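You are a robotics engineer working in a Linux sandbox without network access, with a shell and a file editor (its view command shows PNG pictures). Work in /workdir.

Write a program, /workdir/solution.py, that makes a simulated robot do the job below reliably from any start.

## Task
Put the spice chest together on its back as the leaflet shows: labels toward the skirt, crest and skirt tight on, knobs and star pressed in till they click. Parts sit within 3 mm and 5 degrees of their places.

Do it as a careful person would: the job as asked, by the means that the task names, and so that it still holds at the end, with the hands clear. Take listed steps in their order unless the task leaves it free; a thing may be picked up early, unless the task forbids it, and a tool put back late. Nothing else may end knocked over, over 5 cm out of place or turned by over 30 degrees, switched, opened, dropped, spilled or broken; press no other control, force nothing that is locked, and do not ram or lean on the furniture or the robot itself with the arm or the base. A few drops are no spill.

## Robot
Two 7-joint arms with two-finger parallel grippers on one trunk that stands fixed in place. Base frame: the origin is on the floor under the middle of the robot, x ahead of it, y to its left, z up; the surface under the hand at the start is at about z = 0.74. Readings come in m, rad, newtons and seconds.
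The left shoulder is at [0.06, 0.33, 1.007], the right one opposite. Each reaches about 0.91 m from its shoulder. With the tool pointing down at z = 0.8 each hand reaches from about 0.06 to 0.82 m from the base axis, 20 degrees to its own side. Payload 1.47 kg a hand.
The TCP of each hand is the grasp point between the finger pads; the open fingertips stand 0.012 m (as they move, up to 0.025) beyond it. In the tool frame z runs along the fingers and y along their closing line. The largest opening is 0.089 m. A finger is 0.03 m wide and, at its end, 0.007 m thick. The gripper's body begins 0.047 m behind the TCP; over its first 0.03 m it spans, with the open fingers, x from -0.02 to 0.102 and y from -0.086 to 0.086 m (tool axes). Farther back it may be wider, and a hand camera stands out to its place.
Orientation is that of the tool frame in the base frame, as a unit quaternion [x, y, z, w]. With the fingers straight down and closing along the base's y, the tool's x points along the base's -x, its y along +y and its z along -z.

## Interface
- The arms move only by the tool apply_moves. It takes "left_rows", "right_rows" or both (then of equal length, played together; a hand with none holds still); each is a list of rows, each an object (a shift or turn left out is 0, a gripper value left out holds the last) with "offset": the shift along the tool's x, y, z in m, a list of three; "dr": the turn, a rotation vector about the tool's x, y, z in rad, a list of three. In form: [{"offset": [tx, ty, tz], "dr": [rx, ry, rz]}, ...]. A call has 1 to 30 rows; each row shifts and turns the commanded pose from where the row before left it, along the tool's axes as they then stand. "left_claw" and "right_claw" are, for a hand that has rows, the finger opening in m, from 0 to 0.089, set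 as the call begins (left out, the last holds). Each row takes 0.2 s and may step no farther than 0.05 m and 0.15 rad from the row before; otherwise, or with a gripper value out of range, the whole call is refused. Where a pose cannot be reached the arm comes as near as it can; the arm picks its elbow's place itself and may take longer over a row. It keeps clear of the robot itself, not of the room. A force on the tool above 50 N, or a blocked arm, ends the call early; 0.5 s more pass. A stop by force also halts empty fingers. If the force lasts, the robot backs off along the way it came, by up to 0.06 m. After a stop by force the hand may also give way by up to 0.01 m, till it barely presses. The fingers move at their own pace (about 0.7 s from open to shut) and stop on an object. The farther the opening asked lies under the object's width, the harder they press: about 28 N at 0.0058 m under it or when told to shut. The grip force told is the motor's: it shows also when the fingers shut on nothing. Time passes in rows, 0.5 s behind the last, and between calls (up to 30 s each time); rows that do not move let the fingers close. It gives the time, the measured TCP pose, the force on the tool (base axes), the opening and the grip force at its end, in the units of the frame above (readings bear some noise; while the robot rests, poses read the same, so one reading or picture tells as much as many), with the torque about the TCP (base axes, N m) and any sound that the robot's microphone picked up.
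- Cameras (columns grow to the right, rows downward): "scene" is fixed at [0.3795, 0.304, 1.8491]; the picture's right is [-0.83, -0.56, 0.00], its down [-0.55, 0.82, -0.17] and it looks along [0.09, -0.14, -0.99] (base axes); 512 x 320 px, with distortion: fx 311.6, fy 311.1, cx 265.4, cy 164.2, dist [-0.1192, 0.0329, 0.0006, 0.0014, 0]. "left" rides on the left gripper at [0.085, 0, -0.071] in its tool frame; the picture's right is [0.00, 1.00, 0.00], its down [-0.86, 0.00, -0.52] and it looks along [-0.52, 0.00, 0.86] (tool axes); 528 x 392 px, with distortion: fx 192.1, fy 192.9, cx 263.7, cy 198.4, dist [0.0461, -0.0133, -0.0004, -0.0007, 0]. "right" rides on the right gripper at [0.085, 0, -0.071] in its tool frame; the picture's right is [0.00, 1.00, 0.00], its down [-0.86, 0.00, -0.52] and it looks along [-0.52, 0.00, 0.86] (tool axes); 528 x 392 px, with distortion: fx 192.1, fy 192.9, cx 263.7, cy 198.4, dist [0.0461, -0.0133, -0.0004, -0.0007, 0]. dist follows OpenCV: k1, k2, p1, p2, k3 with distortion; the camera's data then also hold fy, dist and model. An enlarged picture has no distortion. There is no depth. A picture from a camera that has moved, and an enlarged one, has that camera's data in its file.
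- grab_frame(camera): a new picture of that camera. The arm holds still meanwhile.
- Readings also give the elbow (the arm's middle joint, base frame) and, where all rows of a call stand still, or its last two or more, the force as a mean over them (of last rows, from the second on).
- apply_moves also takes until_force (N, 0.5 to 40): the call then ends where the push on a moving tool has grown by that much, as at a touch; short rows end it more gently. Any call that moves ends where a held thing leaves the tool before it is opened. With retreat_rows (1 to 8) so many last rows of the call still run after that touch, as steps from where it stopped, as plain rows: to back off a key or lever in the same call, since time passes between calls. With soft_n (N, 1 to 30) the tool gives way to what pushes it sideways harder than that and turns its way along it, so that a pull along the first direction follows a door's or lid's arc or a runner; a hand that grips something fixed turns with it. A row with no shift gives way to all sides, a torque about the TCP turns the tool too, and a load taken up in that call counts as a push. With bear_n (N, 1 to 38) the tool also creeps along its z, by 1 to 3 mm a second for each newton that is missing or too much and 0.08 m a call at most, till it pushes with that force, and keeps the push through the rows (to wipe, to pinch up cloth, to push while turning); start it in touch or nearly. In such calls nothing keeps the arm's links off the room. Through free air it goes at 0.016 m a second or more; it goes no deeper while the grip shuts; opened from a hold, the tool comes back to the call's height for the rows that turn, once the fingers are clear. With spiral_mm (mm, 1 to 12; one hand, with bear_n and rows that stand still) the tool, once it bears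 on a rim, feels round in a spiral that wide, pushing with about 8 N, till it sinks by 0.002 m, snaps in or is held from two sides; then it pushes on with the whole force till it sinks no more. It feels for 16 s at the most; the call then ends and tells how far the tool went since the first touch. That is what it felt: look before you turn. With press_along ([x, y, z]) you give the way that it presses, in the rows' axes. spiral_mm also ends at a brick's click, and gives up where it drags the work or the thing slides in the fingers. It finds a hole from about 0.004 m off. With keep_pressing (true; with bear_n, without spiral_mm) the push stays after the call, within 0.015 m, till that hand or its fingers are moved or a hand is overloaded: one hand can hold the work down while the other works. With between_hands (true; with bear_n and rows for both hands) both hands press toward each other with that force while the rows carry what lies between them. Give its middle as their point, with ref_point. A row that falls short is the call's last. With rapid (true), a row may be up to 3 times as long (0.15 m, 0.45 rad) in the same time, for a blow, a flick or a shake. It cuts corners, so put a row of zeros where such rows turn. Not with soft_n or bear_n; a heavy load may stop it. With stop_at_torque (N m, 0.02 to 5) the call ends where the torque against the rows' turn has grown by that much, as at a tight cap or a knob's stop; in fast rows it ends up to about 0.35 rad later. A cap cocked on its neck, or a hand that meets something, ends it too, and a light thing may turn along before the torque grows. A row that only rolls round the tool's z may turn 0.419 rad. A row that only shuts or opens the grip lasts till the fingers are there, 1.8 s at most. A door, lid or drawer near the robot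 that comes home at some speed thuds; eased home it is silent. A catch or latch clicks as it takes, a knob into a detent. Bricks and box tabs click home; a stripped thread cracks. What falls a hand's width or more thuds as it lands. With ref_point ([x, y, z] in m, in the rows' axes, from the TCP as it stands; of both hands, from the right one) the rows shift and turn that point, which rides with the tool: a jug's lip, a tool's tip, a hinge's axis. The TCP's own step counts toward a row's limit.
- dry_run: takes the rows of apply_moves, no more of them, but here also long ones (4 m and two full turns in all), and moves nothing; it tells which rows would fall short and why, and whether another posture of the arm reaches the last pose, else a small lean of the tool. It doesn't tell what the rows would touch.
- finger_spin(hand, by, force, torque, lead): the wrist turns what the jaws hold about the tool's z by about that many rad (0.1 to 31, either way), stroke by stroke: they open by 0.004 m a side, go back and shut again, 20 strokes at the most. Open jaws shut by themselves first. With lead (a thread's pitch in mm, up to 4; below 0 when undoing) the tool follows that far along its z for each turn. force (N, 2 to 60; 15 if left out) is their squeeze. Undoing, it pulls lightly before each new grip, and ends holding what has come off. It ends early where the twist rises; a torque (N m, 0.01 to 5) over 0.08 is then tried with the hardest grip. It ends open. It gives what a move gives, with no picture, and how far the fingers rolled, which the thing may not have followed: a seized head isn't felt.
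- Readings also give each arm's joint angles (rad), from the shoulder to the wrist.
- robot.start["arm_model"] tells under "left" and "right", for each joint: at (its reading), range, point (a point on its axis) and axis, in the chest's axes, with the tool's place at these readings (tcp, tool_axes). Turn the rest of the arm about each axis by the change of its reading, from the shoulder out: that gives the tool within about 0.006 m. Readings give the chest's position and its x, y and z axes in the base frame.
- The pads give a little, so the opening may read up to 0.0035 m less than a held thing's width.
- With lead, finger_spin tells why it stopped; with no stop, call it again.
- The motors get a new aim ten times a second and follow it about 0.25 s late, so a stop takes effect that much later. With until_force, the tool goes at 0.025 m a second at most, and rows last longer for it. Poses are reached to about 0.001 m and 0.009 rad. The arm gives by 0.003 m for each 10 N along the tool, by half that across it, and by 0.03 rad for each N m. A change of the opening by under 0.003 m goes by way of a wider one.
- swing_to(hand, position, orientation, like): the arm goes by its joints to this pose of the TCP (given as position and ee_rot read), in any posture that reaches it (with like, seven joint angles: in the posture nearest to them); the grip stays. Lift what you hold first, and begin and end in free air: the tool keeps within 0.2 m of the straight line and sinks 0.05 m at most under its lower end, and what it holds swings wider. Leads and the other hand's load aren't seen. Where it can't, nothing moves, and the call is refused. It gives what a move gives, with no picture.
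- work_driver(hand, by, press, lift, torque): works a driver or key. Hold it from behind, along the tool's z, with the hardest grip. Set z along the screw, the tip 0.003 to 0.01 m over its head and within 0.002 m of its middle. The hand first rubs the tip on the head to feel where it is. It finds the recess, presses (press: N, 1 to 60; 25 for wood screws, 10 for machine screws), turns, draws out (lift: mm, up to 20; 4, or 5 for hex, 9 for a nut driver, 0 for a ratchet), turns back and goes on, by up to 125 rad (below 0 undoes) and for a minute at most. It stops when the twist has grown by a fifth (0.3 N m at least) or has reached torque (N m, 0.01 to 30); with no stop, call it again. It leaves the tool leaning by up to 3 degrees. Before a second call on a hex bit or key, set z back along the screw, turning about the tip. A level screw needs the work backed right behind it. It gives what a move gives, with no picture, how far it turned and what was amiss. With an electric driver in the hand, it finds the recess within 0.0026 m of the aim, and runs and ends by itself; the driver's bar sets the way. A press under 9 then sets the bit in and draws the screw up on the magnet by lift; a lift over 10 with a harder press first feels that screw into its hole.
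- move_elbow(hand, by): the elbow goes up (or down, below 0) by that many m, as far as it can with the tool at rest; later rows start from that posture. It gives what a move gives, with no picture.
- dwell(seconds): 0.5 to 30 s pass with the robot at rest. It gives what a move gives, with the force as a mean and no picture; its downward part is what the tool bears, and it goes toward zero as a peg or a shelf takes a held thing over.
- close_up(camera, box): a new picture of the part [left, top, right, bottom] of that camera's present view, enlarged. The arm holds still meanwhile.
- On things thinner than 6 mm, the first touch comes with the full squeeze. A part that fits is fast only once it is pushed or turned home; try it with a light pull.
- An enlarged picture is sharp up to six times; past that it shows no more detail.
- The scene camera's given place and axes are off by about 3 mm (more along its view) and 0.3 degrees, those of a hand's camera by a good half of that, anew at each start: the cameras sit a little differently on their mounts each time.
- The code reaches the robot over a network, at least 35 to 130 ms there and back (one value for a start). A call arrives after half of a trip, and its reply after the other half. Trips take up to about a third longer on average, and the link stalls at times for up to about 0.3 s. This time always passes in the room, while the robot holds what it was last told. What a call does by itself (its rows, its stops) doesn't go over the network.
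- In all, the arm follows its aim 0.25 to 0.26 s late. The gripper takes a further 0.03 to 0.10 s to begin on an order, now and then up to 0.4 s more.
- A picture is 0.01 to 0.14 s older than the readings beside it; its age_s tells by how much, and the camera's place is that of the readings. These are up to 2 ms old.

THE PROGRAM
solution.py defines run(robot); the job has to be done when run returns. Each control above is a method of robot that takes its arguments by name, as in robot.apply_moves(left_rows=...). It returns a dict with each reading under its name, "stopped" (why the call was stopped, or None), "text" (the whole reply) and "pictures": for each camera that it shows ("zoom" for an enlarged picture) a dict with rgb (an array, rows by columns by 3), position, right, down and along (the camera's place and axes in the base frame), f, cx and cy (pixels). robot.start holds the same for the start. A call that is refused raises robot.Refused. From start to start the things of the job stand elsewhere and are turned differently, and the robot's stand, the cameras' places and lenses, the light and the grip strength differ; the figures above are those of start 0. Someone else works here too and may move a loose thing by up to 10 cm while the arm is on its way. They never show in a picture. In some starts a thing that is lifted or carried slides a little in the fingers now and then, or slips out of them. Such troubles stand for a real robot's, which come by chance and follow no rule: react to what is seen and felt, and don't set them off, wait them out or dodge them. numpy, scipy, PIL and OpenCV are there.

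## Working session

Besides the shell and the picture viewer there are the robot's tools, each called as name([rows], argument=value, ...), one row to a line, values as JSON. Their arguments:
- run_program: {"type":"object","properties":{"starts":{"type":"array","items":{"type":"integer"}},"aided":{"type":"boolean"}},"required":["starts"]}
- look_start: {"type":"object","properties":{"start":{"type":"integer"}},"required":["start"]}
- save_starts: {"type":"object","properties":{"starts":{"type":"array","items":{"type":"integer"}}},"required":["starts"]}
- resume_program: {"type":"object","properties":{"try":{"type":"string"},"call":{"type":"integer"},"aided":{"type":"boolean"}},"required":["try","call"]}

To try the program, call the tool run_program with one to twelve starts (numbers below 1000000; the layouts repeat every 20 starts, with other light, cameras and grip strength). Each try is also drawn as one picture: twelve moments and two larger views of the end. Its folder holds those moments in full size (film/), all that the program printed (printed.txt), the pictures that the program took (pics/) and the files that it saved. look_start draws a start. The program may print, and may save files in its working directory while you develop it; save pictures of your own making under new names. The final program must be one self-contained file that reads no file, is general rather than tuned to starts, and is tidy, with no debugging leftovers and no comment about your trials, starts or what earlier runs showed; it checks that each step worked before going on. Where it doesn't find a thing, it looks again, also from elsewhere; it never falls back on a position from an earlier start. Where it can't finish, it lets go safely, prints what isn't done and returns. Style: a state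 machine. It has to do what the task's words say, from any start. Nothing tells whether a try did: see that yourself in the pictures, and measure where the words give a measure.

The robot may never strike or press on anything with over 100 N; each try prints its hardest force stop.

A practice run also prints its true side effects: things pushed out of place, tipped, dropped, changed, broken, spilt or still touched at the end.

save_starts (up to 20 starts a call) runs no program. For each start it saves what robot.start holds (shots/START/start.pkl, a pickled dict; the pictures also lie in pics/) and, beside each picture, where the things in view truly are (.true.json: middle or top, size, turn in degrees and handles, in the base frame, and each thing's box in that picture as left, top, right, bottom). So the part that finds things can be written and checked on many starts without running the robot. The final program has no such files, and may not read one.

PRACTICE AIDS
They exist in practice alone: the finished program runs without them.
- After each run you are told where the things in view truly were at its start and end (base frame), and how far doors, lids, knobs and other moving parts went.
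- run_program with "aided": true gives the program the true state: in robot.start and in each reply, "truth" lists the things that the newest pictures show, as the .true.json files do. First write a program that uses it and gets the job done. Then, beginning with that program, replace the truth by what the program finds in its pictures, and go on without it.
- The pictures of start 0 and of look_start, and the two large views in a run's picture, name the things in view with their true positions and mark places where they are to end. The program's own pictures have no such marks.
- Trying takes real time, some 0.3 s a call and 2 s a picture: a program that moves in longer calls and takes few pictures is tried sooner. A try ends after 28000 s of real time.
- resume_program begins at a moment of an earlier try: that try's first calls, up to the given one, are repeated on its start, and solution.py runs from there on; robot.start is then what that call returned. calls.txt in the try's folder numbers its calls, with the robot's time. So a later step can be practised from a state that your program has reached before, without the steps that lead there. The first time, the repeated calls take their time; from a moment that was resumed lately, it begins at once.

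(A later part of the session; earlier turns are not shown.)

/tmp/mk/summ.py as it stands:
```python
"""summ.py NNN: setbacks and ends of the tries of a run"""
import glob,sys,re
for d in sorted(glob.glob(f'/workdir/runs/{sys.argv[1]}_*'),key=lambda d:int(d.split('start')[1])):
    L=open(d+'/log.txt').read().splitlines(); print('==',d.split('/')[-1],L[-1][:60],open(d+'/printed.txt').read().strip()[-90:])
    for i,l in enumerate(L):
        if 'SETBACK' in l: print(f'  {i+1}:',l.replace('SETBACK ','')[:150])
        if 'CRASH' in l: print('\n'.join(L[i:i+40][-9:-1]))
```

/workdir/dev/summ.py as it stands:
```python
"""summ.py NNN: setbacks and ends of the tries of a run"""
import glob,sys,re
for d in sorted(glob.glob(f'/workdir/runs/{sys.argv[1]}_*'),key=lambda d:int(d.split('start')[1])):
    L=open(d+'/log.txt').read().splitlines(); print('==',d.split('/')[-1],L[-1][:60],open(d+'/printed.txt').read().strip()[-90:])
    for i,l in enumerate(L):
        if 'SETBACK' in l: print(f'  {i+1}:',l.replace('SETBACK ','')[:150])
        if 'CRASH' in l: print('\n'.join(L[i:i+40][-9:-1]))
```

run_program(starts=[100,103,104,106,110,111,112,113,154,155,158,159])

```text
start 100: the program ran to its end; ended at 727 s after 441 calls; force stops 0; side effects: none; picture: runs/025_start100/film.png
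truly, at the start (base frame, m): black spice chest case middle [0.523, 0.215, 0.771], turned 22.0 degrees; long slotted divider middle [0.704, 0.485, 0.776], turned -90.0 degrees; short slotted divider middle [0.616, 0.485, 0.776], turned -90.0 degrees; short slotted divider middle [0.66, 0.485, 0.776], turned -90.0 degrees; red spice drawer middle [0.624, 0.024, 0.774], turned 3.0 degrees; yellow spice drawer middle [0.672, -0.124, 0.774], turned -142.0 degrees; green spice drawer middle [0.855, -0.059, 0.774], turned -87.0 degrees; blue spice drawer middle [0.738, 0.112, 0.774], turned 154.0 degrees; cream spice drawer middle [0.743, 0.022, 0.774], turned 71.0 degrees; brown spice drawer middle [0.57, -0.132, 0.774], turned 101.0 degrees; arched crest board middle [0.518, 0.461, 0.748], turned -79.0 degrees; scalloped skirt board middle [0.405, 0.467, 0.748], turned 95.0 degrees; wooden drawer knob middle [0.52, -0.181, 0.754], turned -78.0 degrees; wooden drawer knob middle [0.366, 0.005, 0.754], turned -115.0 degrees; wooden drawer knob middle [0.62, -0.047, 0.754], turned 170.0 degrees; wooden drawer knob middle [0.43, 0.08, 0.754], turned 111.0 degrees
truly, at the end (base frame, m): black spice chest case middle [0.509, 0.218, 0.771], turned 90.0 degrees; long slotted divider middle [0.509, 0.218, 0.774], turned -90.0 degrees; short slotted divider middle [0.509, 0.25, 0.774], turned -180.0 degrees; short slotted divider middle [0.51, 0.186, 0.774], turned -180.0 degrees; red spice drawer middle [0.535, 0.282, 0.78], turned -90.0 degrees; yellow spice drawer middle [0.536, 0.218, 0.78], turned -90.0 degrees; green spice drawer middle [0.537, 0.155, 0.78], turned -90.0 degrees; blue spice drawer middle [0.482, 0.282, 0.78], turned -90.0 degrees; cream spice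 drawer middle [0.483, 0.218, 0.78], turned -90.0 degrees; brown spice drawer middle [0.483, 0.155, 0.78], turned -90.0 degrees; arched crest board middle [0.598, 0.218, 0.748], turned -90.0 degrees; scalloped skirt board middle [0.431, 0.217, 0.748], turned 90.0 degrees; wooden drawer knob middle [0.486, 0.282, 0.821], turned -127.0 degrees; wooden drawer knob middle [0.487, 0.218, 0.821], turned -105.0 degrees; wooden drawer knob middle [0.539, 0.282, 0.821], turned 156.0 degrees; wooden drawer knob middle [0.487, 0.155, 0.821], turned 100.0 degrees
The spice chest is put together.

start 103: the program ran to its end; ended at 733 s after 450 calls; force stops 0; side effects: none; picture: runs/025_start103/film.png
truly, at the start (base frame, m): black spice chest case middle [0.607, 0.179, 0.771], turned 41.0 degrees; long slotted divider middle [0.704, 0.435, 0.776], turned -90.0 degrees; short slotted divider middle [0.616, 0.435, 0.776], turned -90.0 degrees; short slotted divider middle [0.66, 0.435, 0.776], turned -90.0 degrees; red spice drawer middle [0.723, -0.139, 0.774], turned -148.0 degrees; yellow spice drawer middle [0.82, -0.151, 0.774], turned -147.0 degrees; green spice drawer middle [0.6, -0.01, 0.774], turned 15.0 degrees; blue spice drawer middle [0.507, -0.095, 0.774], turned -90.0 degrees; cream spice drawer middle [0.621, -0.235, 0.774], turned 144.0 degrees; brown spice drawer middle [0.501, -0.307, 0.774], turned 177.0 degrees; arched crest board middle [0.47, 0.455, 0.748], turned -108.0 degrees; scalloped skirt board middle [0.37, 0.147, 0.748], turned -108.0 degrees; wooden drawer knob middle [0.699, -0.064, 0.754], turned 77.0 degrees; wooden drawer knob middle [0.404, -0.283, 0.754], turned -28.0 degrees; wooden drawer knob middle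 [0.388, -0.204, 0.754], turned 75.0 degrees; wooden drawer knob middle [0.515, 0.018, 0.754], turned -37.0 degrees
truly, at the end (base frame, m): black spice chest case middle [0.5, 0.153, 0.771], turned 90.0 degrees; long slotted divider middle [0.5, 0.153, 0.774], turned -91.0 degrees; short slotted divider middle [0.501, 0.184, 0.774], turned 0.0 degrees; short slotted divider middle [0.5, 0.121, 0.774], turned 0.0 degrees; red spice drawer middle [0.528, 0.216, 0.78], turned -91.0 degrees; yellow spice drawer middle [0.526, 0.152, 0.78], turned -91.0 degrees; green spice drawer middle [0.527, 0.089, 0.78], turned -90.0 degrees; blue spice drawer middle [0.475, 0.216, 0.78], turned -91.0 degrees; cream spice drawer middle [0.473, 0.153, 0.78], turned -91.0 degrees; brown spice drawer middle [0.473, 0.09, 0.78], turned -90.0 degrees; arched crest board middle [0.589, 0.152, 0.748], turned -90.0 degrees; scalloped skirt board middle [0.422, 0.154, 0.748], turned 90.0 degrees; wooden drawer knob middle [0.477, 0.09, 0.821], turned 75.0 degrees; wooden drawer knob middle [0.479, 0.215, 0.821], turned 61.0 degrees; wooden drawer knob middle [0.532, 0.216, 0.821], turned 68.0 degrees; wooden drawer knob middle [0.531, 0.089, 0.821], turned -28.0 degrees
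The spice chest is put together.

start 104: the program ran to its end; ended at 720 s after 429 calls; force stops 0; side effects: none; picture: runs/025_start104/film.png
truly, at the start (base frame, m): black spice chest case middle [0.606, 0.148, 0.771], turned -88.0 degrees; long slotted divider middle [0.754, 0.385, 0.776], turned -90.0 degrees; short slotted divider middle [0.666, 0.385, 0.776], turned -90.0 degrees; short slotted divider middle [0.71, 0.385, 0.776], turned -90.0 degrees; red spice drawer middle [0.691, -0.227, 0.774], turned 12.0 degrees; yellow spice drawer middle [0.593, -0.303, 0.774], turned 127.0 degrees; green spice drawer middle [0.462, 0.15, 0.774], turned -165.0 degrees; blue spice drawer middle [0.753, 0.036, 0.774], turned -99.0 degrees; cream spice drawer middle [0.807, -0.202, 0.774], turned -107.0 degrees; brown spice drawer middle [0.752, -0.101, 0.774], turned -14.0 degrees; arched crest board middle [0.577, 0.394, 0.748], turned -96.0 degrees; scalloped skirt board middle [0.485, 0.376, 0.748], turned -85.0 degrees; wooden drawer knob middle [0.574, -0.098, 0.754], turned -158.0 degrees; wooden drawer knob middle [0.428, -0.298, 0.754], turned -98.0 degrees; wooden drawer knob middle [0.502, -0.043, 0.754], turned 159.0 degrees; wooden drawer knob middle [0.592, -0.018, 0.754], turned 35.0 degrees
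truly, at the end (base frame, m): black spice chest case middle [0.54, 0.147, 0.771], turned 2.0 degrees; long slotted divider middle [0.54, 0.147, 0.774], turned 2.0 degrees; short slotted divider middle [0.572, 0.148, 0.774], turned -88.0 degrees; short slotted divider middle [0.508, 0.146, 0.774], turned -88.0 degrees; red spice drawer middle [0.475, 0.172, 0.78], turned 2.0 degrees; yellow spice drawer middle [0.539, 0.173, 0.78], turned 1.0 degrees; green spice drawer middle [0.603, 0.175, 0.78], turned 2.0 degrees; blue spice drawer middle [0.478, 0.118, 0.78], turned 2.0 degrees; cream spice drawer middle [0.541, 0.121, 0.78], turned 2.0 degrees; brown spice drawer middle [0.603, 0.122, 0.78], turned 2.0 degrees; arched crest board middle [0.537, 0.235, 0.748], turned 2.0 degrees; scalloped skirt board middle [0.542, 0.068, 0.748], turned -178.0 degrees; wooden drawer knob middle [0.54, 0.125, 0.821], turned -148.0 degrees; wooden drawer knob middle [0.475, 0.176, 0.821], turned -94.0 degrees; wooden drawer knob middle [0.477, 0.122, 0.821], turned 156.0 degrees; wooden drawer knob middle [0.603, 0.126, 0.821], turned 41.0 degrees
The spice chest is put together.

start 106: the program ran to its end; ended at 692 s after 454 calls; force stops 0; side effects: none; picture: runs/025_start106/film.png
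truly, at the start (base frame, m): black spice chest case middle [0.598, 0.279, 0.771], turned -175.0 degrees; long slotted divider middle [0.704, 0.535, 0.776], turned -90.0 degrees; short slotted divider middle [0.616, 0.535, 0.776], turned -90.0 degrees; short slotted divider middle [0.66, 0.535, 0.776], turned -90.0 degrees; red spice drawer middle [0.622, 0.125, 0.774], turned -125.0 degrees; yellow spice drawer middle [0.774, -0.116, 0.774], turned 14.0 degrees; green spice drawer middle [0.406, 0.229, 0.774], turned 84.0 degrees; blue spice drawer middle [0.633, 0.039, 0.774], turned 14.0 degrees; cream spice drawer middle [0.495, -0.204, 0.774], turned -84.0 degrees; brown spice drawer middle [0.654, -0.131, 0.774], turned -63.0 degrees; arched crest board middle [0.496, 0.512, 0.748], turned -89.0 degrees; scalloped skirt board middle [0.406, 0.604, 0.748], turned -86.0 degrees; wooden drawer knob middle [0.742, 0.194, 0.754], turned -128.0 degrees; wooden drawer knob middle [0.798, 0.049, 0.754], turned -20.0 degrees; wooden drawer knob middle [0.552, -0.121, 0.75], turned 120.0 degrees; wooden drawer knob middle [0.367, -0.071, 0.754], turned 114.0 degrees
truly, at the end (base frame, m): black spice chest case middle [0.598, 0.278, 0.771], turned -175.0 degrees; long slotted divider middle [0.598, 0.278, 0.774], turned -175.0 degrees; short slotted divider middle [0.629, 0.281, 0.774], turned -85.0 degrees; short slotted divider middle [0.566, 0.275, 0.774], turned -85.0 degrees; red spice drawer middle [0.532, 0.299, 0.78], turned 5.0 degrees; yellow spice drawer middle [0.595, 0.304, 0.78], turned 5.0 degrees; green spice drawer middle [0.658, 0.31, 0.78], turned 5.0 degrees; blue spice drawer middle [0.537, 0.246, 0.78], turned 5.0 degrees; cream spice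 drawer middle [0.6, 0.251, 0.78], turned 5.0 degrees; brown spice drawer middle [0.663, 0.257, 0.78], turned 5.0 degrees; arched crest board middle [0.59, 0.366, 0.748], turned 5.0 degrees; scalloped skirt board middle [0.605, 0.2, 0.748], turned -175.0 degrees; wooden drawer knob middle [0.663, 0.261, 0.821], turned -114.0 degrees; wooden drawer knob middle [0.599, 0.255, 0.821], turned -14.0 degrees; wooden drawer knob middle [0.595, 0.308, 0.821], turned -158.0 degrees; wooden drawer knob middle [0.658, 0.314, 0.821], turned 133.0 degrees
The spice chest is put together.

start 110: the program ran to its end; ended at 728 s after 443 calls; force stops 0; side effects: none; picture: runs/025_start110/film.png
truly, at the start (base frame, m): black spice chest case middle [0.559, 0.187, 0.771], turned -16.0 degrees; long slotted divider middle [0.654, 0.535, 0.776], turned -90.0 degrees; short slotted divider middle [0.566, 0.535, 0.776], turned -90.0 degrees; short slotted divider middle [0.61, 0.535, 0.776], turned -90.0 degrees; red spice drawer middle [0.662, -0.145, 0.774], turned -129.0 degrees; yellow spice drawer middle [0.605, -0.034, 0.774], turned 162.0 degrees; green spice drawer middle [0.589, 0.38, 0.774], turned 81.0 degrees; blue spice drawer middle [0.471, 0.041, 0.774], turned -26.0 degrees; cream spice drawer middle [0.735, -0.055, 0.774], turned -88.0 degrees; brown spice drawer middle [0.373, -0.214, 0.774], turned -143.0 degrees; arched crest board middle [0.468, 0.478, 0.748], turned 82.0 degrees; scalloped skirt board middle [0.353, 0.486, 0.748], turned 87.0 degrees; wooden drawer knob middle [0.406, 0.183, 0.754], turned -11.0 degrees; wooden drawer knob middle [0.463, -0.051, 0.754], turned 102.0 degrees; wooden drawer knob middle [0.376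, 0.101, 0.754], turned -174.0 degrees; wooden drawer knob middle [0.317, -0.151, 0.754], turned 94.0 degrees
truly, at the end (base frame, m): black spice chest case middle [0.523, 0.202, 0.771], turned -104.0 degrees; long slotted divider middle [0.522, 0.202, 0.774], turned -104.0 degrees; short slotted divider middle [0.53, 0.232, 0.774], turned -14.0 degrees; short slotted divider middle [0.515, 0.171, 0.774], turned -14.0 degrees; red spice drawer middle [0.563, 0.256, 0.78], turned -104.0 degrees; yellow spice drawer middle [0.549, 0.195, 0.78], turned -103.0 degrees; green spice drawer middle [0.534, 0.134, 0.78], turned -104.0 degrees; blue spice drawer middle [0.512, 0.27, 0.78], turned -104.0 degrees; cream spice drawer middle [0.497, 0.208, 0.78], turned -104.0 degrees; brown spice drawer middle [0.482, 0.147, 0.78], turned -104.0 degrees; arched crest board middle [0.608, 0.18, 0.748], turned -104.0 degrees; scalloped skirt board middle [0.446, 0.221, 0.748], turned 76.0 degrees; wooden drawer knob middle [0.501, 0.207, 0.821], turned -30.0 degrees; wooden drawer knob middle [0.553, 0.194, 0.821], turned 102.0 degrees; wooden drawer knob middle [0.486, 0.146, 0.821], turned 173.0 degrees; wooden drawer knob middle [0.516, 0.269, 0.821], turned 4.0 degrees
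The spice chest is put together.

start 111: the program ran to its end; ended at 934 s after 551 calls; force stops 0; side effects: none; picture: runs/025_start111/film.png
truly, at the start (base frame, m): black spice chest case middle [0.572, 0.349, 0.771], turned -179.0 degrees; long slotted divider middle [0.754, 0.585, 0.776], turned -90.0 degrees; short slotted divider middle [0.666, 0.585, 0.776], turned -90.0 degrees; short slotted divider middle [0.71, 0.585, 0.776], turned -90.0 degrees; red spice drawer middle [0.727, 0.039, 0.774], turned -177.0 degrees; yellow spice drawer middle [0.609, -0.055, 0.774], turned 167.0 degrees; green spice drawer middle [0.45, 0.146, 0.774], turned -175.0 degrees; blue spice drawer middle [0.547, -0.164, 0.774], turned 96.0 degrees; cream spice drawer middle [0.725, -0.1, 0.774], turned -111.0 degrees; brown spice drawer middle [0.614, 0.2, 0.774], turned -158.0 degrees; arched crest board middle [0.581, 0.558, 0.748], turned -91.0 degrees; scalloped skirt board middle [0.496, 0.589, 0.748], turned 96.0 degrees; wooden drawer knob middle [0.521, 0.129, 0.754], turned -142.0 degrees; wooden drawer knob middle [0.476, 0.254, 0.754], turned -169.0 degrees; wooden drawer knob middle [0.626, 0.076, 0.754], turned 150.0 degrees; wooden drawer knob middle [0.491, -0.176, 0.75], turned -154.0 degrees
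truly, at the end (base frame, m): black spice chest case middle [0.622, 0.358, 0.771], turned -164.0 degrees; long slotted divider middle [0.622, 0.359, 0.774], turned -165.0 degrees; short slotted divider middle [0.653, 0.367, 0.774], turned -74.0 degrees; short slotted divider middle [0.592, 0.35, 0.774], turned -74.0 degrees; red spice drawer middle [0.691, 0.35, 0.78], turned -165.0 degrees; yellow spice drawer middle [0.63, 0.333, 0.78], turned -165.0 degrees; green spice drawer middle [0.569, 0.316, 0.78], turned -164.0 degrees; blue spice drawer middle [0.676, 0.401, 0.78], turned -164.0 degrees; cream spice drawer middle [0.615, 0.384, 0.78], turned -164.0 degrees; brown spice drawer middle [0.555, 0.367, 0.78], turned -164.0 degrees; arched crest board middle [0.646, 0.273, 0.748], turned -164.0 degrees; scalloped skirt board middle [0.601, 0.434, 0.748], turned 16.0 degrees; wooden drawer knob middle [0.631, 0.33, 0.821], turned -155.0 degrees; wooden drawer knob middle [0.556, 0.363, 0.821], turned 99.0 degrees; wooden drawer knob middle [0.692, 0.346, 0.821], turned 134.0 degrees; wooden drawer knob middle [0.677, 0.397, 0.821], turned 133.0 degrees
The spice chest is put together.

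start 112: the program ran to its end; ended at 746 s after 447 calls; force stops 0; side effects: none; picture: runs/025_start112/film.png
truly, at the start (base frame, m): black spice chest case middle [0.566, 0.157, 0.771], turned 96.0 degrees; long slotted divider middle [0.704, 0.485, 0.776], turned -90.0 degrees; short slotted divider middle [0.616, 0.485, 0.776], turned -90.0 degrees; short slotted divider middle [0.66, 0.485, 0.776], turned -90.0 degrees; red spice drawer middle [0.558, -0.196, 0.774], turned 19.0 degrees; yellow spice drawer middle [0.555, -0.088, 0.774], turned -92.0 degrees; green spice drawer middle [0.7, 0.008, 0.774], turned 9.0 degrees; blue spice drawer middle [0.42, 0.255, 0.774], turned 73.0 degrees; cream spice drawer middle [0.792, -0.085, 0.774], turned 126.0 degrees; brown spice drawer middle [0.687, -0.106, 0.774], turned 89.0 degrees; arched crest board middle [0.509, 0.494, 0.748], turned -90.0 degrees; scalloped skirt board middle [0.427, 0.519, 0.748], turned 88.0 degrees; wooden drawer knob middle [0.439, 0.063, 0.754], turned 102.0 degrees; wooden drawer knob middle [0.681, 0.087, 0.754], turned -132.0 degrees; wooden drawer knob middle [0.542, -0.148, 0.75], turned 99.0 degrees; wooden drawer knob middle [0.362, -0.143, 0.754], turned -53.0 degrees
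truly, at the end (base frame, m): black spice chest case middle [0.572, 0.261, 0.771], turned 0.0 degrees; long slotted divider middle [0.572, 0.261, 0.774], turned 0.0 degrees; short slotted divider middle [0.604, 0.261, 0.774], turned -90.0 degrees; short slotted divider middle [0.54, 0.261, 0.774], turned -89.0 degrees; red spice drawer middle [0.509, 0.287, 0.78], turned 1.0 degrees; yellow spice drawer middle [0.572, 0.288, 0.78], turned 1.0 degrees; green spice drawer middle [0.635, 0.289, 0.78], turned 0.0 degrees; blue spice drawer middle [0.509, 0.234, 0.78], turned 0.0 degrees; cream spice drawer middle [0.572, 0.234, 0.78], turned 0.0 degrees; brown spice drawer middle [0.636, 0.235, 0.78], turned 0.0 degrees; arched crest board middle [0.572, 0.35, 0.748], turned 0.0 degrees; scalloped skirt board middle [0.572, 0.183, 0.748], turned -180.0 degrees; wooden drawer knob middle [0.509, 0.238, 0.821], turned 116.0 degrees; wooden drawer knob middle [0.636, 0.239, 0.821], turned -131.0 degrees; wooden drawer knob middle [0.509, 0.291, 0.821], turned 108.0 degrees; wooden drawer knob middle [0.572, 0.292, 0.821], turned -60.0 degrees
The spice chest is put together.

start 113: the program ran to its end; ended at 825 s after 482 calls; force stops 0; side effects: none; picture: runs/025_start113/film.png
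truly, at the start (base frame, m): black spice chest case middle [0.567, 0.205, 0.771], turned -85.0 degrees; long slotted divider middle [0.704, 0.485, 0.776], turned -90.0 degrees; short slotted divider middle [0.616, 0.485, 0.776], turned -90.0 degrees; short slotted divider middle [0.66, 0.485, 0.776], turned -90.0 degrees; red spice drawer middle [0.875, -0.043, 0.774], turned -18.0 degrees; yellow spice drawer middle [0.599, -0.188, 0.774], turned -120.0 degrees; green spice drawer middle [0.479, 0.038, 0.774], turned 154.0 degrees; blue spice drawer middle [0.432, 0.25, 0.774], turned -95.0 degrees; cream spice drawer middle [0.756, -0.172, 0.774], turned 18.0 degrees; brown spice drawer middle [0.544, -0.047, 0.774], turned -161.0 degrees; arched crest board middle [0.532, 0.491, 0.748], turned -107.0 degrees; scalloped skirt board middle [0.42, 0.479, 0.748], turned 93.0 degrees; wooden drawer knob middle [0.445, 0.109, 0.754], turned 141.0 degrees; wooden drawer knob middle [0.705, 0.153, 0.754], turned -31.0 degrees; wooden drawer knob middle [0.674, -0.109, 0.754], turned 75.0 degrees; wooden drawer knob middle [0.682, 0.015, 0.754], turned -69.0 degrees
truly, at the end (base frame, m): black spice chest case middle [0.554, 0.243, 0.771], turned 91.0 degrees; long slotted divider middle [0.553, 0.243, 0.774], turned -89.0 degrees; short slotted divider middle [0.553, 0.274, 0.774], turned 1.0 degrees; short slotted divider middle [0.554, 0.212, 0.774], turned -179.0 degrees; red spice drawer middle [0.528, 0.18, 0.78], turned 91.0 degrees; yellow spice drawer middle [0.527, 0.243, 0.78], turned 91.0 degrees; green spice drawer middle [0.526, 0.306, 0.78], turned 91.0 degrees; blue spice drawer middle [0.581, 0.18, 0.78], turned 90.0 degrees; cream spice drawer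 middle [0.581, 0.244, 0.78], turned 91.0 degrees; brown spice drawer middle [0.579, 0.307, 0.78], turned 91.0 degrees; arched crest board middle [0.465, 0.242, 0.748], turned 91.0 degrees; scalloped skirt board middle [0.632, 0.243, 0.748], turned -89.0 degrees; wooden drawer knob middle [0.524, 0.18, 0.821], turned 153.0 degrees; wooden drawer knob middle [0.577, 0.18, 0.821], turned -20.0 degrees; wooden drawer knob middle [0.575, 0.307, 0.821], turned 77.0 degrees; wooden drawer knob middle [0.523, 0.243, 0.821], turned -82.0 degrees
The spice chest is put together.

start 154: the program ran to its end; ended at 736 s after 456 calls; force stops 0; side effects: none; picture: runs/025_start154/film.png
truly, at the start (base frame, m): black spice chest case middle [0.602, 0.191, 0.771], turned 97.0 degrees; long slotted divider middle [0.704, 0.485, 0.776], turned -90.0 degrees; short slotted divider middle [0.616, 0.485, 0.776], turned -90.0 degrees; short slotted divider middle [0.66, 0.485, 0.776], turned -90.0 degrees; red spice drawer middle [0.744, -0.022, 0.774], turned -178.0 degrees; yellow spice drawer middle [0.579, -0.165, 0.774], turned 1.0 degrees; green spice drawer middle [0.858, -0.165, 0.774], turned 162.0 degrees; blue spice drawer middle [0.484, -0.251, 0.774], turned -28.0 degrees; cream spice drawer middle [0.662, -0.196, 0.774], turned -79.0 degrees; brown spice drawer middle [0.551, -0.086, 0.774], turned -177.0 degrees; arched crest board middle [0.528, 0.46, 0.748], turned 106.0 degrees; scalloped skirt board middle [0.419, 0.499, 0.748], turned 88.0 degrees; wooden drawer knob middle [0.36, -0.089, 0.754], turned -54.0 degrees; wooden drawer knob middle [0.437, 0.234, 0.754], turned -31.0 degrees; wooden drawer knob middle [0.375, -0.241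, 0.754], turned 149.0 degrees; wooden drawer knob middle [0.586, -0.223, 0.754], turned -121.0 degrees
truly, at the end (base frame, m): black spice chest case middle [0.587, 0.136, 0.771], turned 16.0 degrees; short slotted divider middle [0.618, 0.145, 0.774], turned -74.0 degrees; short slotted divider middle [0.557, 0.127, 0.774], turned -74.0 degrees; red spice drawer middle [0.519, 0.145, 0.78], turned 16.0 degrees; yellow spice drawer middle [0.58, 0.162, 0.78], turned 16.0 degrees; green spice drawer middle [0.641, 0.179, 0.78], turned 16.0 degrees; blue spice drawer middle [0.533, 0.093, 0.78], turned 15.0 degrees; cream spice drawer middle [0.595, 0.111, 0.78], turned 16.0 degrees; brown spice drawer middle [0.656, 0.128, 0.78], turned 16.0 degrees; arched crest board middle [0.564, 0.221, 0.748], turned 16.0 degrees; scalloped skirt board middle [0.608, 0.06, 0.748], turned -164.0 degrees; wooden drawer knob middle [0.532, 0.097, 0.821], turned -66.0 degrees; wooden drawer knob middle [0.518, 0.148, 0.821], turned -40.0 degrees; wooden drawer knob middle [0.64, 0.183, 0.821], turned 163.0 degrees; wooden drawer knob middle [0.655, 0.132, 0.821], turned -97.0 degrees; wooden drawer knob middle [0.579, 0.166, 0.821], turned 99.0 degrees
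The spice chest is put together.

start 155: the program ran to its end; ended at 825 s after 509 calls; force stops 0; side effects: none; picture: runs/025_start155/film.png
truly, at the start (base frame, m): black spice chest case middle [0.548, 0.289, 0.771], turned 170.0 degrees; long slotted divider middle [0.754, 0.585, 0.776], turned -90.0 degrees; short slotted divider middle [0.666, 0.585, 0.776], turned -90.0 degrees; short slotted divider middle [0.71, 0.585, 0.776], turned -90.0 degrees; red spice drawer middle [0.656, 0.096, 0.774], turned -22.0 degrees; yellow spice drawer middle [0.728, 0.319, 0.774], turned 76.0 degrees; green spice drawer middle [0.852, 0.004, 0.774], turned -33.0 degrees; blue spice drawer middle [0.758, 0.22, 0.774], turned -99.0 degrees; cream spice drawer middle [0.723, -0.001, 0.774], turned -159.0 degrees; brown spice drawer middle [0.625, -0.023, 0.774], turned 179.0 degrees; arched crest board middle [0.46, 0.572, 0.748], turned -91.0 degrees; scalloped skirt board middle [0.63, 0.435, 0.748], turned 172.0 degrees; wooden drawer knob middle [0.445, 0.162, 0.754], turned -25.0 degrees; wooden drawer knob middle [0.412, 0.081, 0.754], turned -162.0 degrees; wooden drawer knob middle [0.612, -0.078, 0.754], turned 28.0 degrees; wooden drawer knob middle [0.56, 0.148, 0.754], turned -32.0 degrees
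truly, at the end (base frame, m): black spice chest case middle [0.573, 0.325, 0.771], turned 165.0 degrees; long slotted divider middle [0.573, 0.325, 0.774], turned 165.0 degrees; short slotted divider middle [0.604, 0.317, 0.774], turned -105.0 degrees; short slotted divider middle [0.542, 0.334, 0.774], turned -105.0 degrees; red spice drawer middle [0.519, 0.368, 0.78], turned -15.0 degrees; yellow spice drawer middle [0.58, 0.351, 0.78], turned -15.0 degrees; green spice drawer middle [0.642, 0.335, 0.78], turned -15.0 degrees; blue spice drawer middle [0.505, 0.316, 0.78], turned -15.0 degrees; cream spice drawer middle [0.566, 0.299, 0.78], turned -16.0 degrees; brown spice drawer middle [0.627, 0.283, 0.78], turned -15.0 degrees; arched crest board middle [0.596, 0.411, 0.748], turned -15.0 degrees; scalloped skirt board middle [0.553, 0.25, 0.748], turned 165.0 degrees; wooden drawer knob middle [0.507, 0.32, 0.821], turned -37.0 degrees; wooden drawer knob middle [0.628, 0.287, 0.821], turned -149.0 degrees; wooden drawer knob middle [0.643, 0.339, 0.821], turned 37.0 degrees; wooden drawer knob middle [0.567, 0.303, 0.821], turned -3.0 degrees
The spice chest is put together.

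start 158: the program ran to its end; ended at 724 s after 463 calls; force stops 0; side effects: none; picture: runs/025_start158/film.png
truly, at the start (base frame, m): black spice chest case middle [0.648, 0.118, 0.771], turned -9.0 degrees; long slotted divider middle [0.804, 0.435, 0.776], turned -90.0 degrees; short slotted divider middle [0.716, 0.435, 0.776], turned -90.0 degrees; short slotted divider middle [0.76, 0.435, 0.776], turned -90.0 degrees; red spice drawer middle [0.739, -0.166, 0.774], turned -86.0 degrees; yellow spice drawer middle [0.639, -0.258, 0.774], turned 75.0 degrees; green spice drawer middle [0.765, -0.024, 0.774], turned -73.0 degrees; blue spice drawer middle [0.664, -0.046, 0.774], turned -81.0 degrees; cream spice drawer middle [0.9, -0.235, 0.774], turned 143.0 degrees; brown spice drawer middle [0.649, -0.161, 0.774], turned -16.0 degrees; arched crest board middle [0.586, 0.342, 0.748], turned 97.0 degrees; scalloped skirt board middle [0.497, 0.542, 0.748], turned 93.0 degrees; wooden drawer knob middle [0.519, -0.027, 0.754], turned -66.0 degrees; wooden drawer knob middle [0.49, 0.206, 0.754], turned 13.0 degrees; wooden drawer knob middle [0.595, -0.007, 0.754], turned -150.0 degrees; wooden drawer knob middle [0.596, -0.059, 0.754], turned 130.0 degrees
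truly, at the end (base frame, m): black spice chest case middle [0.621, 0.196, 0.771], turned 16.0 degrees; long slotted divider middle [0.621, 0.196, 0.774], turned -165.0 degrees; short slotted divider middle [0.651, 0.205, 0.774], turned -74.0 degrees; short slotted divider middle [0.59, 0.188, 0.774], turned -75.0 degrees; red spice drawer middle [0.553, 0.205, 0.78], turned 16.0 degrees; yellow spice drawer middle [0.614, 0.222, 0.78], turned 16.0 degrees; green spice drawer middle [0.675, 0.238, 0.78], turned 16.0 degrees; blue spice drawer middle [0.567, 0.153, 0.78], turned 16.0 degrees; cream spice drawer middle [0.628, 0.171, 0.78], turned 15.0 degrees; brown spice drawer middle [0.688, 0.188, 0.78], turned 16.0 degrees; arched crest board middle [0.597, 0.282, 0.748], turned 16.0 degrees; scalloped skirt board middle [0.641, 0.121, 0.748], turned -164.0 degrees; wooden drawer knob middle [0.613, 0.226, 0.821], turned -72.0 degrees; wooden drawer knob middle [0.552, 0.209, 0.821], turned 20.0 degrees; wooden drawer knob middle [0.627, 0.175, 0.821], turned -154.0 degrees; wooden drawer knob middle [0.687, 0.192, 0.821], turned 143.0 degrees
The spice chest is put together.

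start 159: the program ran to its end; ended at 869 s after 521 calls; force stops 0; side effects: none; picture: runs/025_start159/film.png
truly, at the start (base frame, m): black spice chest case middle [0.537, 0.18, 0.771], turned -87.0 degrees; long slotted divider middle [0.704, 0.485, 0.776], turned -90.0 degrees; short slotted divider middle [0.616, 0.485, 0.776], turned -90.0 degrees; short slotted divider middle [0.66, 0.485, 0.776], turned -90.0 degrees; red spice drawer middle [0.672, 0.065, 0.774], turned -56.0 degrees; yellow spice drawer middle [0.514, -0.214, 0.774], turned -179.0 degrees; green spice drawer middle [0.775, -0.096, 0.774], turned -156.0 degrees; blue spice drawer middle [0.741, -0.198, 0.774], turned -116.0 degrees; cream spice drawer middle [0.639, -0.206, 0.774], turned 84.0 degrees; brown spice drawer middle [0.604, -0.067, 0.774], turned 150.0 degrees; arched crest board middle [0.445, 0.557, 0.748], turned -87.0 degrees; scalloped skirt board middle [0.407, 0.307, 0.748], turned -100.0 degrees; wooden drawer knob middle [0.575, 0.039, 0.754], turned -140.0 degrees; wooden drawer knob middle [0.41, -0.238, 0.754], turned 4.0 degrees; wooden drawer knob middle [0.437, 0.042, 0.754], turned 158.0 degrees; wooden drawer knob middle [0.726, -0.002, 0.754], turned 85.0 degrees
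truly, at the end (base frame, m): black spice chest case middle [0.621, 0.247, 0.771], turned -44.0 degrees; long slotted divider middle [0.621, 0.247, 0.774], turned -44.0 degrees; short slotted divider middle [0.598, 0.269, 0.774], turned -134.0 degrees; short slotted divider middle [0.643, 0.224, 0.774], turned -134.0 degrees; red spice drawer middle [0.648, 0.184, 0.78], turned 136.0 degrees; yellow spice drawer middle [0.603, 0.227, 0.78], turned 136.0 degrees; green spice drawer middle [0.557, 0.272, 0.78], turned 136.0 degrees; blue spice drawer middle [0.685, 0.222, 0.78], turned 136.0 degrees; cream spice drawer middle [0.639, 0.265, 0.78], turned 136.0 degrees; brown spice drawer middle [0.594, 0.309, 0.78], turned 136.0 degrees; arched crest board middle [0.559, 0.183, 0.748], turned 136.0 degrees; scalloped skirt board middle [0.675, 0.303, 0.748], turned -44.0 degrees; wooden drawer knob middle [0.6, 0.224, 0.821], turned -141.0 degrees; wooden drawer knob middle [0.591, 0.306, 0.821], turned 2.0 degrees; wooden drawer knob middle [0.554, 0.269, 0.821], turned -31.0 degrees; wooden drawer knob middle [0.646, 0.181, 0.821], turned 92.0 degrees
The spice chest is put together.
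```

```bash
cd /workdir; python dev/summ.py 025 | cut -c1-130; for d in runs/025_*; do echo "$d snaps $(grep -o 'snap' $d/log.txt | wc -l) pops $(grep -c 'pop' $d/log.txt) | $(grep 'gaps' $d/log.txt | tail -1 | cut -c17-) | $(grep 'fit star' $d/log.txt | tail -1 | cut -c30-)"; done; ls runs/025_start100/film
```

```text
== 025_start100 [ 727 c441] cpu 70.31 wall 1736.09 The spice chest is put together.
== 025_start103 [ 733 c450] cpu 72.69 wall 1730.09 The spice chest is put together.
  360: [ 607 c380] knob : it is not to be seen
== 025_start104 [ 720 c429] cpu 62.47 wall 1631.30 The spice chest is put together.
== 025_start106 [ 692 c454] cpu 81.70 wall 1604.55 The spice chest is put together.
== 025_start110 [ 728 c442] cpu 76.20 wall 1684.61 The spice chest is put together.
== 025_start111 [ 934 c551] cpu 107.93 wall 2045.58 The spice chest is put together.
  62: [ 170 c87] short divider : the left arm was stopped: stopped in row 2 (left hand): the held thing left the tool; the command
  64: [ 173 c89] short divider : it has slipped out of the fingers
  72: [ 191 c99] skirt : it had to be pushed free
  75: [ 197 c103] short divider : there is no way to move it
  80: [ 208 c109] short divider : there is no way to move it
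  271: [ 508 c298] blue drawer : the left arm was stopped: stopped in row 4 (left hand): the held thing left the tool; the command
  273: [ 510 c299] blue drawer : it has slipped out of the fingers
  331: [ 625 c370] knob : it is not where it was
== 025_start112 [ 746 c447] cpu 76.44 wall 1689.66 The spice chest is put together.
== 025_start113 [ 825 c482] cpu 70.23 wall 1979.72 The spice chest is put together.
  232: [ 464 c262] red drawer : it does not go in
== 025_start154 [ 736 c456] cpu 66.11 wall 1743.64 The spice chest is put together.
== 025_start155 [ 825 c509] cpu 97.93 wall 1890.91 The spice chest is put together.
  22: [ 107 c43] long divider : one end is caught on the rim
  41: [ 152 c61] long divider : one end is caught on the rim
  318: [ 599 c357] star : it is not in its place
== 025_start158 [ 724 c463] cpu 68.04 wall 1660.72 The spice chest is put together.
  108: [ 237 c140] skirt : the left arm was stopped: stopped in row 7 (left hand): the held thing left the tool; the commanded pos
  110: [ 238 c141] skirt : it has slipped out of the fingers
== 025_start159 [ 869 c521] cpu 116.47 wall 2007.86 The spice chest is put together.
  138: [ 290 c167] red drawer : the left arm was stopped: stopped in row 3 (left hand): the held thing left the tool; the commande
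  140: [ 291 c168] red drawer : it has slipped out of the fingers
  367: [ 652 c392] knob : it met something on the way down
runs/025_start100 snaps 7 pops 0 | gaps (0.7 0.3 -0.1) (-0.1 0.6 -0.2) | 7 ok 0.80 0.74 (-0.6 -0.1 4.1 0.1 0.3 -0.1)
runs/025_start103 snaps 7 pops 0 | gaps (-0.3 0.2 0.1) (0.8 0.8 0.1) | 6 ok 0.90 0.82 (-0.1 0.0 2.1 0.3 -0.6 0.5)
runs/025_start104 snaps 7 pops 0 | gaps (0.1 0.2 0.1) (-0.8 1.1 0.2) | 4 ok 0.91 0.85 (-0.1 0.1 2.5 0.5 0.5 4.2)
runs/025_start106 snaps 7 pops 0 | gaps (1.1 0.1 -0.0) (-0.8 0.0 -0.1) | 6 ok 0.82 0.73 (-0.2 0.1 3.9 0.1 -0.1 0.1)
runs/025_start110 snaps 7 pops 0 | gaps (0.6 0.2 -0.3) (0.7 0.9 -0.3) | 7 ok 0.87 0.70 (-0.2 -0.1 2.5 -0.2 -0.5 0.5)
runs/025_start111 snaps 7 pops 0 | gaps (0.3 0.5 -0.2) (0.1 0.6 -0.2) | 6 ok 0.88 0.75 (-0.3 -0.1 3.3 -0.3 -0.4 0.4)
runs/025_start112 snaps 7 pops 0 | gaps (-0.0 0.3 -0.1) (0.4 0.8 -0.2) | 0 ok 0.92 0.84 (-0.0 0.1 2.8 0.3 -0.5 0.2)
runs/025_start113 snaps 7 pops 0 | gaps (-0.7 0.1 -0.1) (1.3 1.2 -0.3) | 5 ok 0.77 0.79 (0.5 0.5 4.7 0.3 -0.1 0.0)
runs/025_start154 snaps 7 pops 0 | gaps (0.3 -0.4 -0.1) (0.0 1.1 -0.1) | 9 ok 0.73 0.78 (0.4 -0.3 4.3 -0.2 -0.4 0.3)
runs/025_start155 snaps 7 pops 0 | gaps (-0.2 -0.2 -0.1) (0.3 0.2 0.1) | 3 ok 0.79 0.83 (-0.5 -0.0 5.0 -0.4 0.3 -0.3)
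runs/025_start158 snaps 7 pops 0 | gaps (0.3 0.5 -0.0) (0.1 0.3 0.0) | 4 ok 0.77 0.82 (0.4 -0.2 4.4 -0.0 -0.4 0.7)
runs/025_start159 snaps 7 pops 0 | gaps (0.8 -0.3 -0.1) (-0.0 0.8 -0.1) | 1 ok 0.79 0.83 (0.1 0.2 4.8 0.3 -0.1 -0.1)
00_0s.png
01_25s.png
02_62s.png
03_103s.png
04_136s.png
05_178s.png
06_223s.png
07_279s.png
08_354s.png
09_487s.png
10_602s.png
11_727s.png
```

View /workdir/runs/025_start111/film.png

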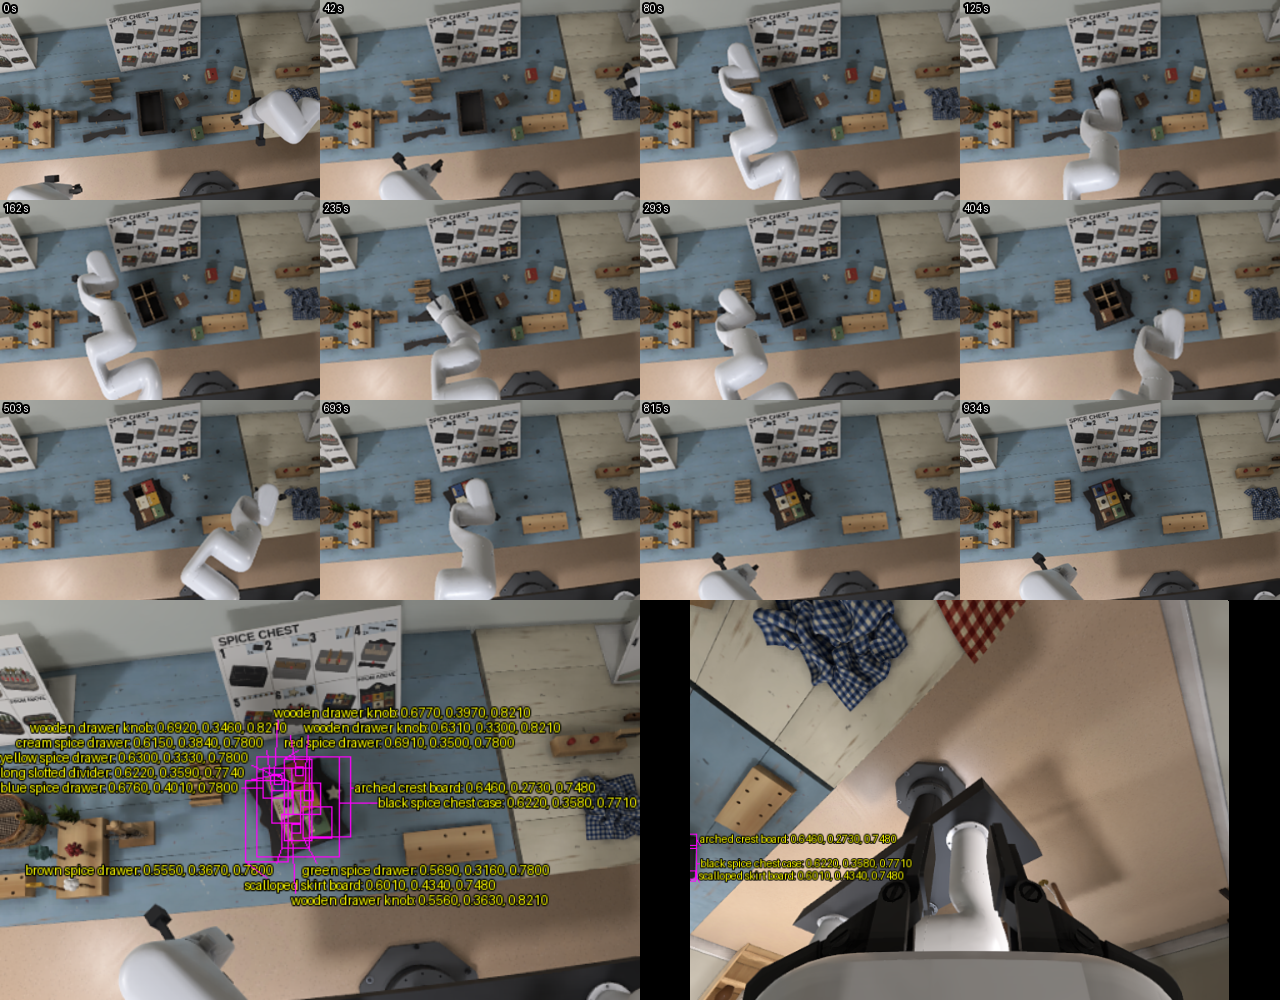

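```bash
cd /workdir; grep -n -i star runs/025_start104/log.txt | grep -v -i "start" | cut -c1-220 | head -40; echo; grep -n -i "star" runs/025_start155/log.txt | grep -v -i "start" | cut -c1-220 | head -40
```

```text
242:[ 466 c269] APPROACH star
243:[ 474 c273]     trk star v 75 ok 0.86 0.81 (-0.2 -0.7 -0.1 0.0 0.0 -0.0)
244:[ 474 c273] GRIP star l tool (424.0 -175.4 774.1 -7.0 0.0) lift 0.00 open 57.09 cost 0.84 table 
247:[ 480 c276] CARRY star
248:[ 488 c280]     hand star v 76 ok 0.89 0.74 (-0.4 0.7 -0.0 -0.0 -0.5 -3.7) lean 0.48
250:[ 488 c281] PLACE star l tool (539.3 244.5 782.9 113.0 0.5) lift 0.00 open 44.90 cost 0.12 crest GOAL
255:[ 496 c287]     fit star v 79 ok 0.88 0.78 (0.5 0.1 1.0 -0.4 -0.5 4.1)
256:[ 496 c287] PRESS star
416:[ 714 c428]     fit star v 114 ok 0.91 0.85 (-0.1 0.1 2.5 0.5 0.5 4.2)

3:[  39 c24]     first hunt; missing [] tipped [('star', 90), ('knob', 72)]
293:[ 538 c317] APPROACH star
294:[ 545 c321]     trk star v 92 ok 0.80 0.88 (0.5 -0.1 1.0 -0.0 0.1 0.0)
295:[ 545 c321] GRIP star l tool (550.9 48.5 774.9 -80.8 18.0) lift 0.00 open 52.90 cost 6.28 table 
298:[ 551 c324] CARRY star
299:[ 553 c327]     hand star v 93 ok 0.58 0.66 (-1.5 -0.7 0.5 -5.4 -0.8 -0.2) lean 87.59
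300:[ 553 c327] PLACE star l tool (584.4 64.3 775.0 -94.9 18.2) lift 0.00 open 52.90 cost 4.30 table 
302:[ 559 c331]     trk star v 94 ok 0.77 0.92 (-0.3 -0.9 -2.0 4.0 -1.3 0.0)
303:[ 559 c331] APPROACH star
304:[ 562 c334]     trk star v 95 ok 0.84 0.95 (0.1 0.1 0.5 0.1 -0.0 0.0)
305:[ 562 c334] GRIP star l tool (583.6 83.5 770.8 -94.4 45.0) lift 0.00 open 54.90 cost 1.41 table 
308:[ 569 c337] CARRY star
309:[ 580 c342]     hand star v 96 ok 0.74 0.76 (-0.3 0.6 0.5 0.9 1.2 1.2) lean 1.31
311:[ 580 c343] PLACE star l tool (600.5 430.3 782.5 72.8 45.9) lift 4.16 open 46.90 cost 0.80 crest GOAL
316:[ 587 c349]     fit star v 99 BAD 0.45 0.44 (-1.8 -0.0 0.8 -0.1 0.8 1.7)
317:[ 599 c357]     fit star v 101 BAD 0.31 0.46 (0.2 -0.2 -2.2 0.1 0.1 3.3)
318:[ 599 c357] SETBACK star : it is not in its place
319:[ 599 c357] SEARCH star
320:[ 606 c361]     found star (597.9 418.6 753.4 -142.5 4.8)
321:[ 606 c361]     fit star v 103 BAD 0.35 0.48 (0.3 -0.7 -2.6 -0.3 -0.2 2.9)
322:[ 606 c361] APPROACH star
323:[ 613 c363]     trk star v 104 ok 0.75 0.83 (-1.1 -0.1 -0.1 0.1 0.1 -1.1)
324:[ 613 c363]     now star (598.7 418.1 753.2 72.9 0.0)
325:[ 613 c363] GRIP star l tool (596.8 418.7 787.3 72.9 0.0) lift 0.00 open 52.90 cost 0.12 table 
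328:[ 618 c366] CARRY star
329:[ 621 c369]     hand star v 105 ok 0.83 0.66 (-0.6 -0.0 -1.5 -0.0 0.1 0.4) lean 0.27
331:[ 621 c370] PLACE star l tool (596.0 418.3 783.0 56.6 0.1) lift 0.00 open 44.90 cost 0.12 crest GOAL
500:[ 818 c508]     fit star v 143 ok 0.79 0.83 (-0.5 -0.0 5.0 -0.4 0.3 -0.3)
```

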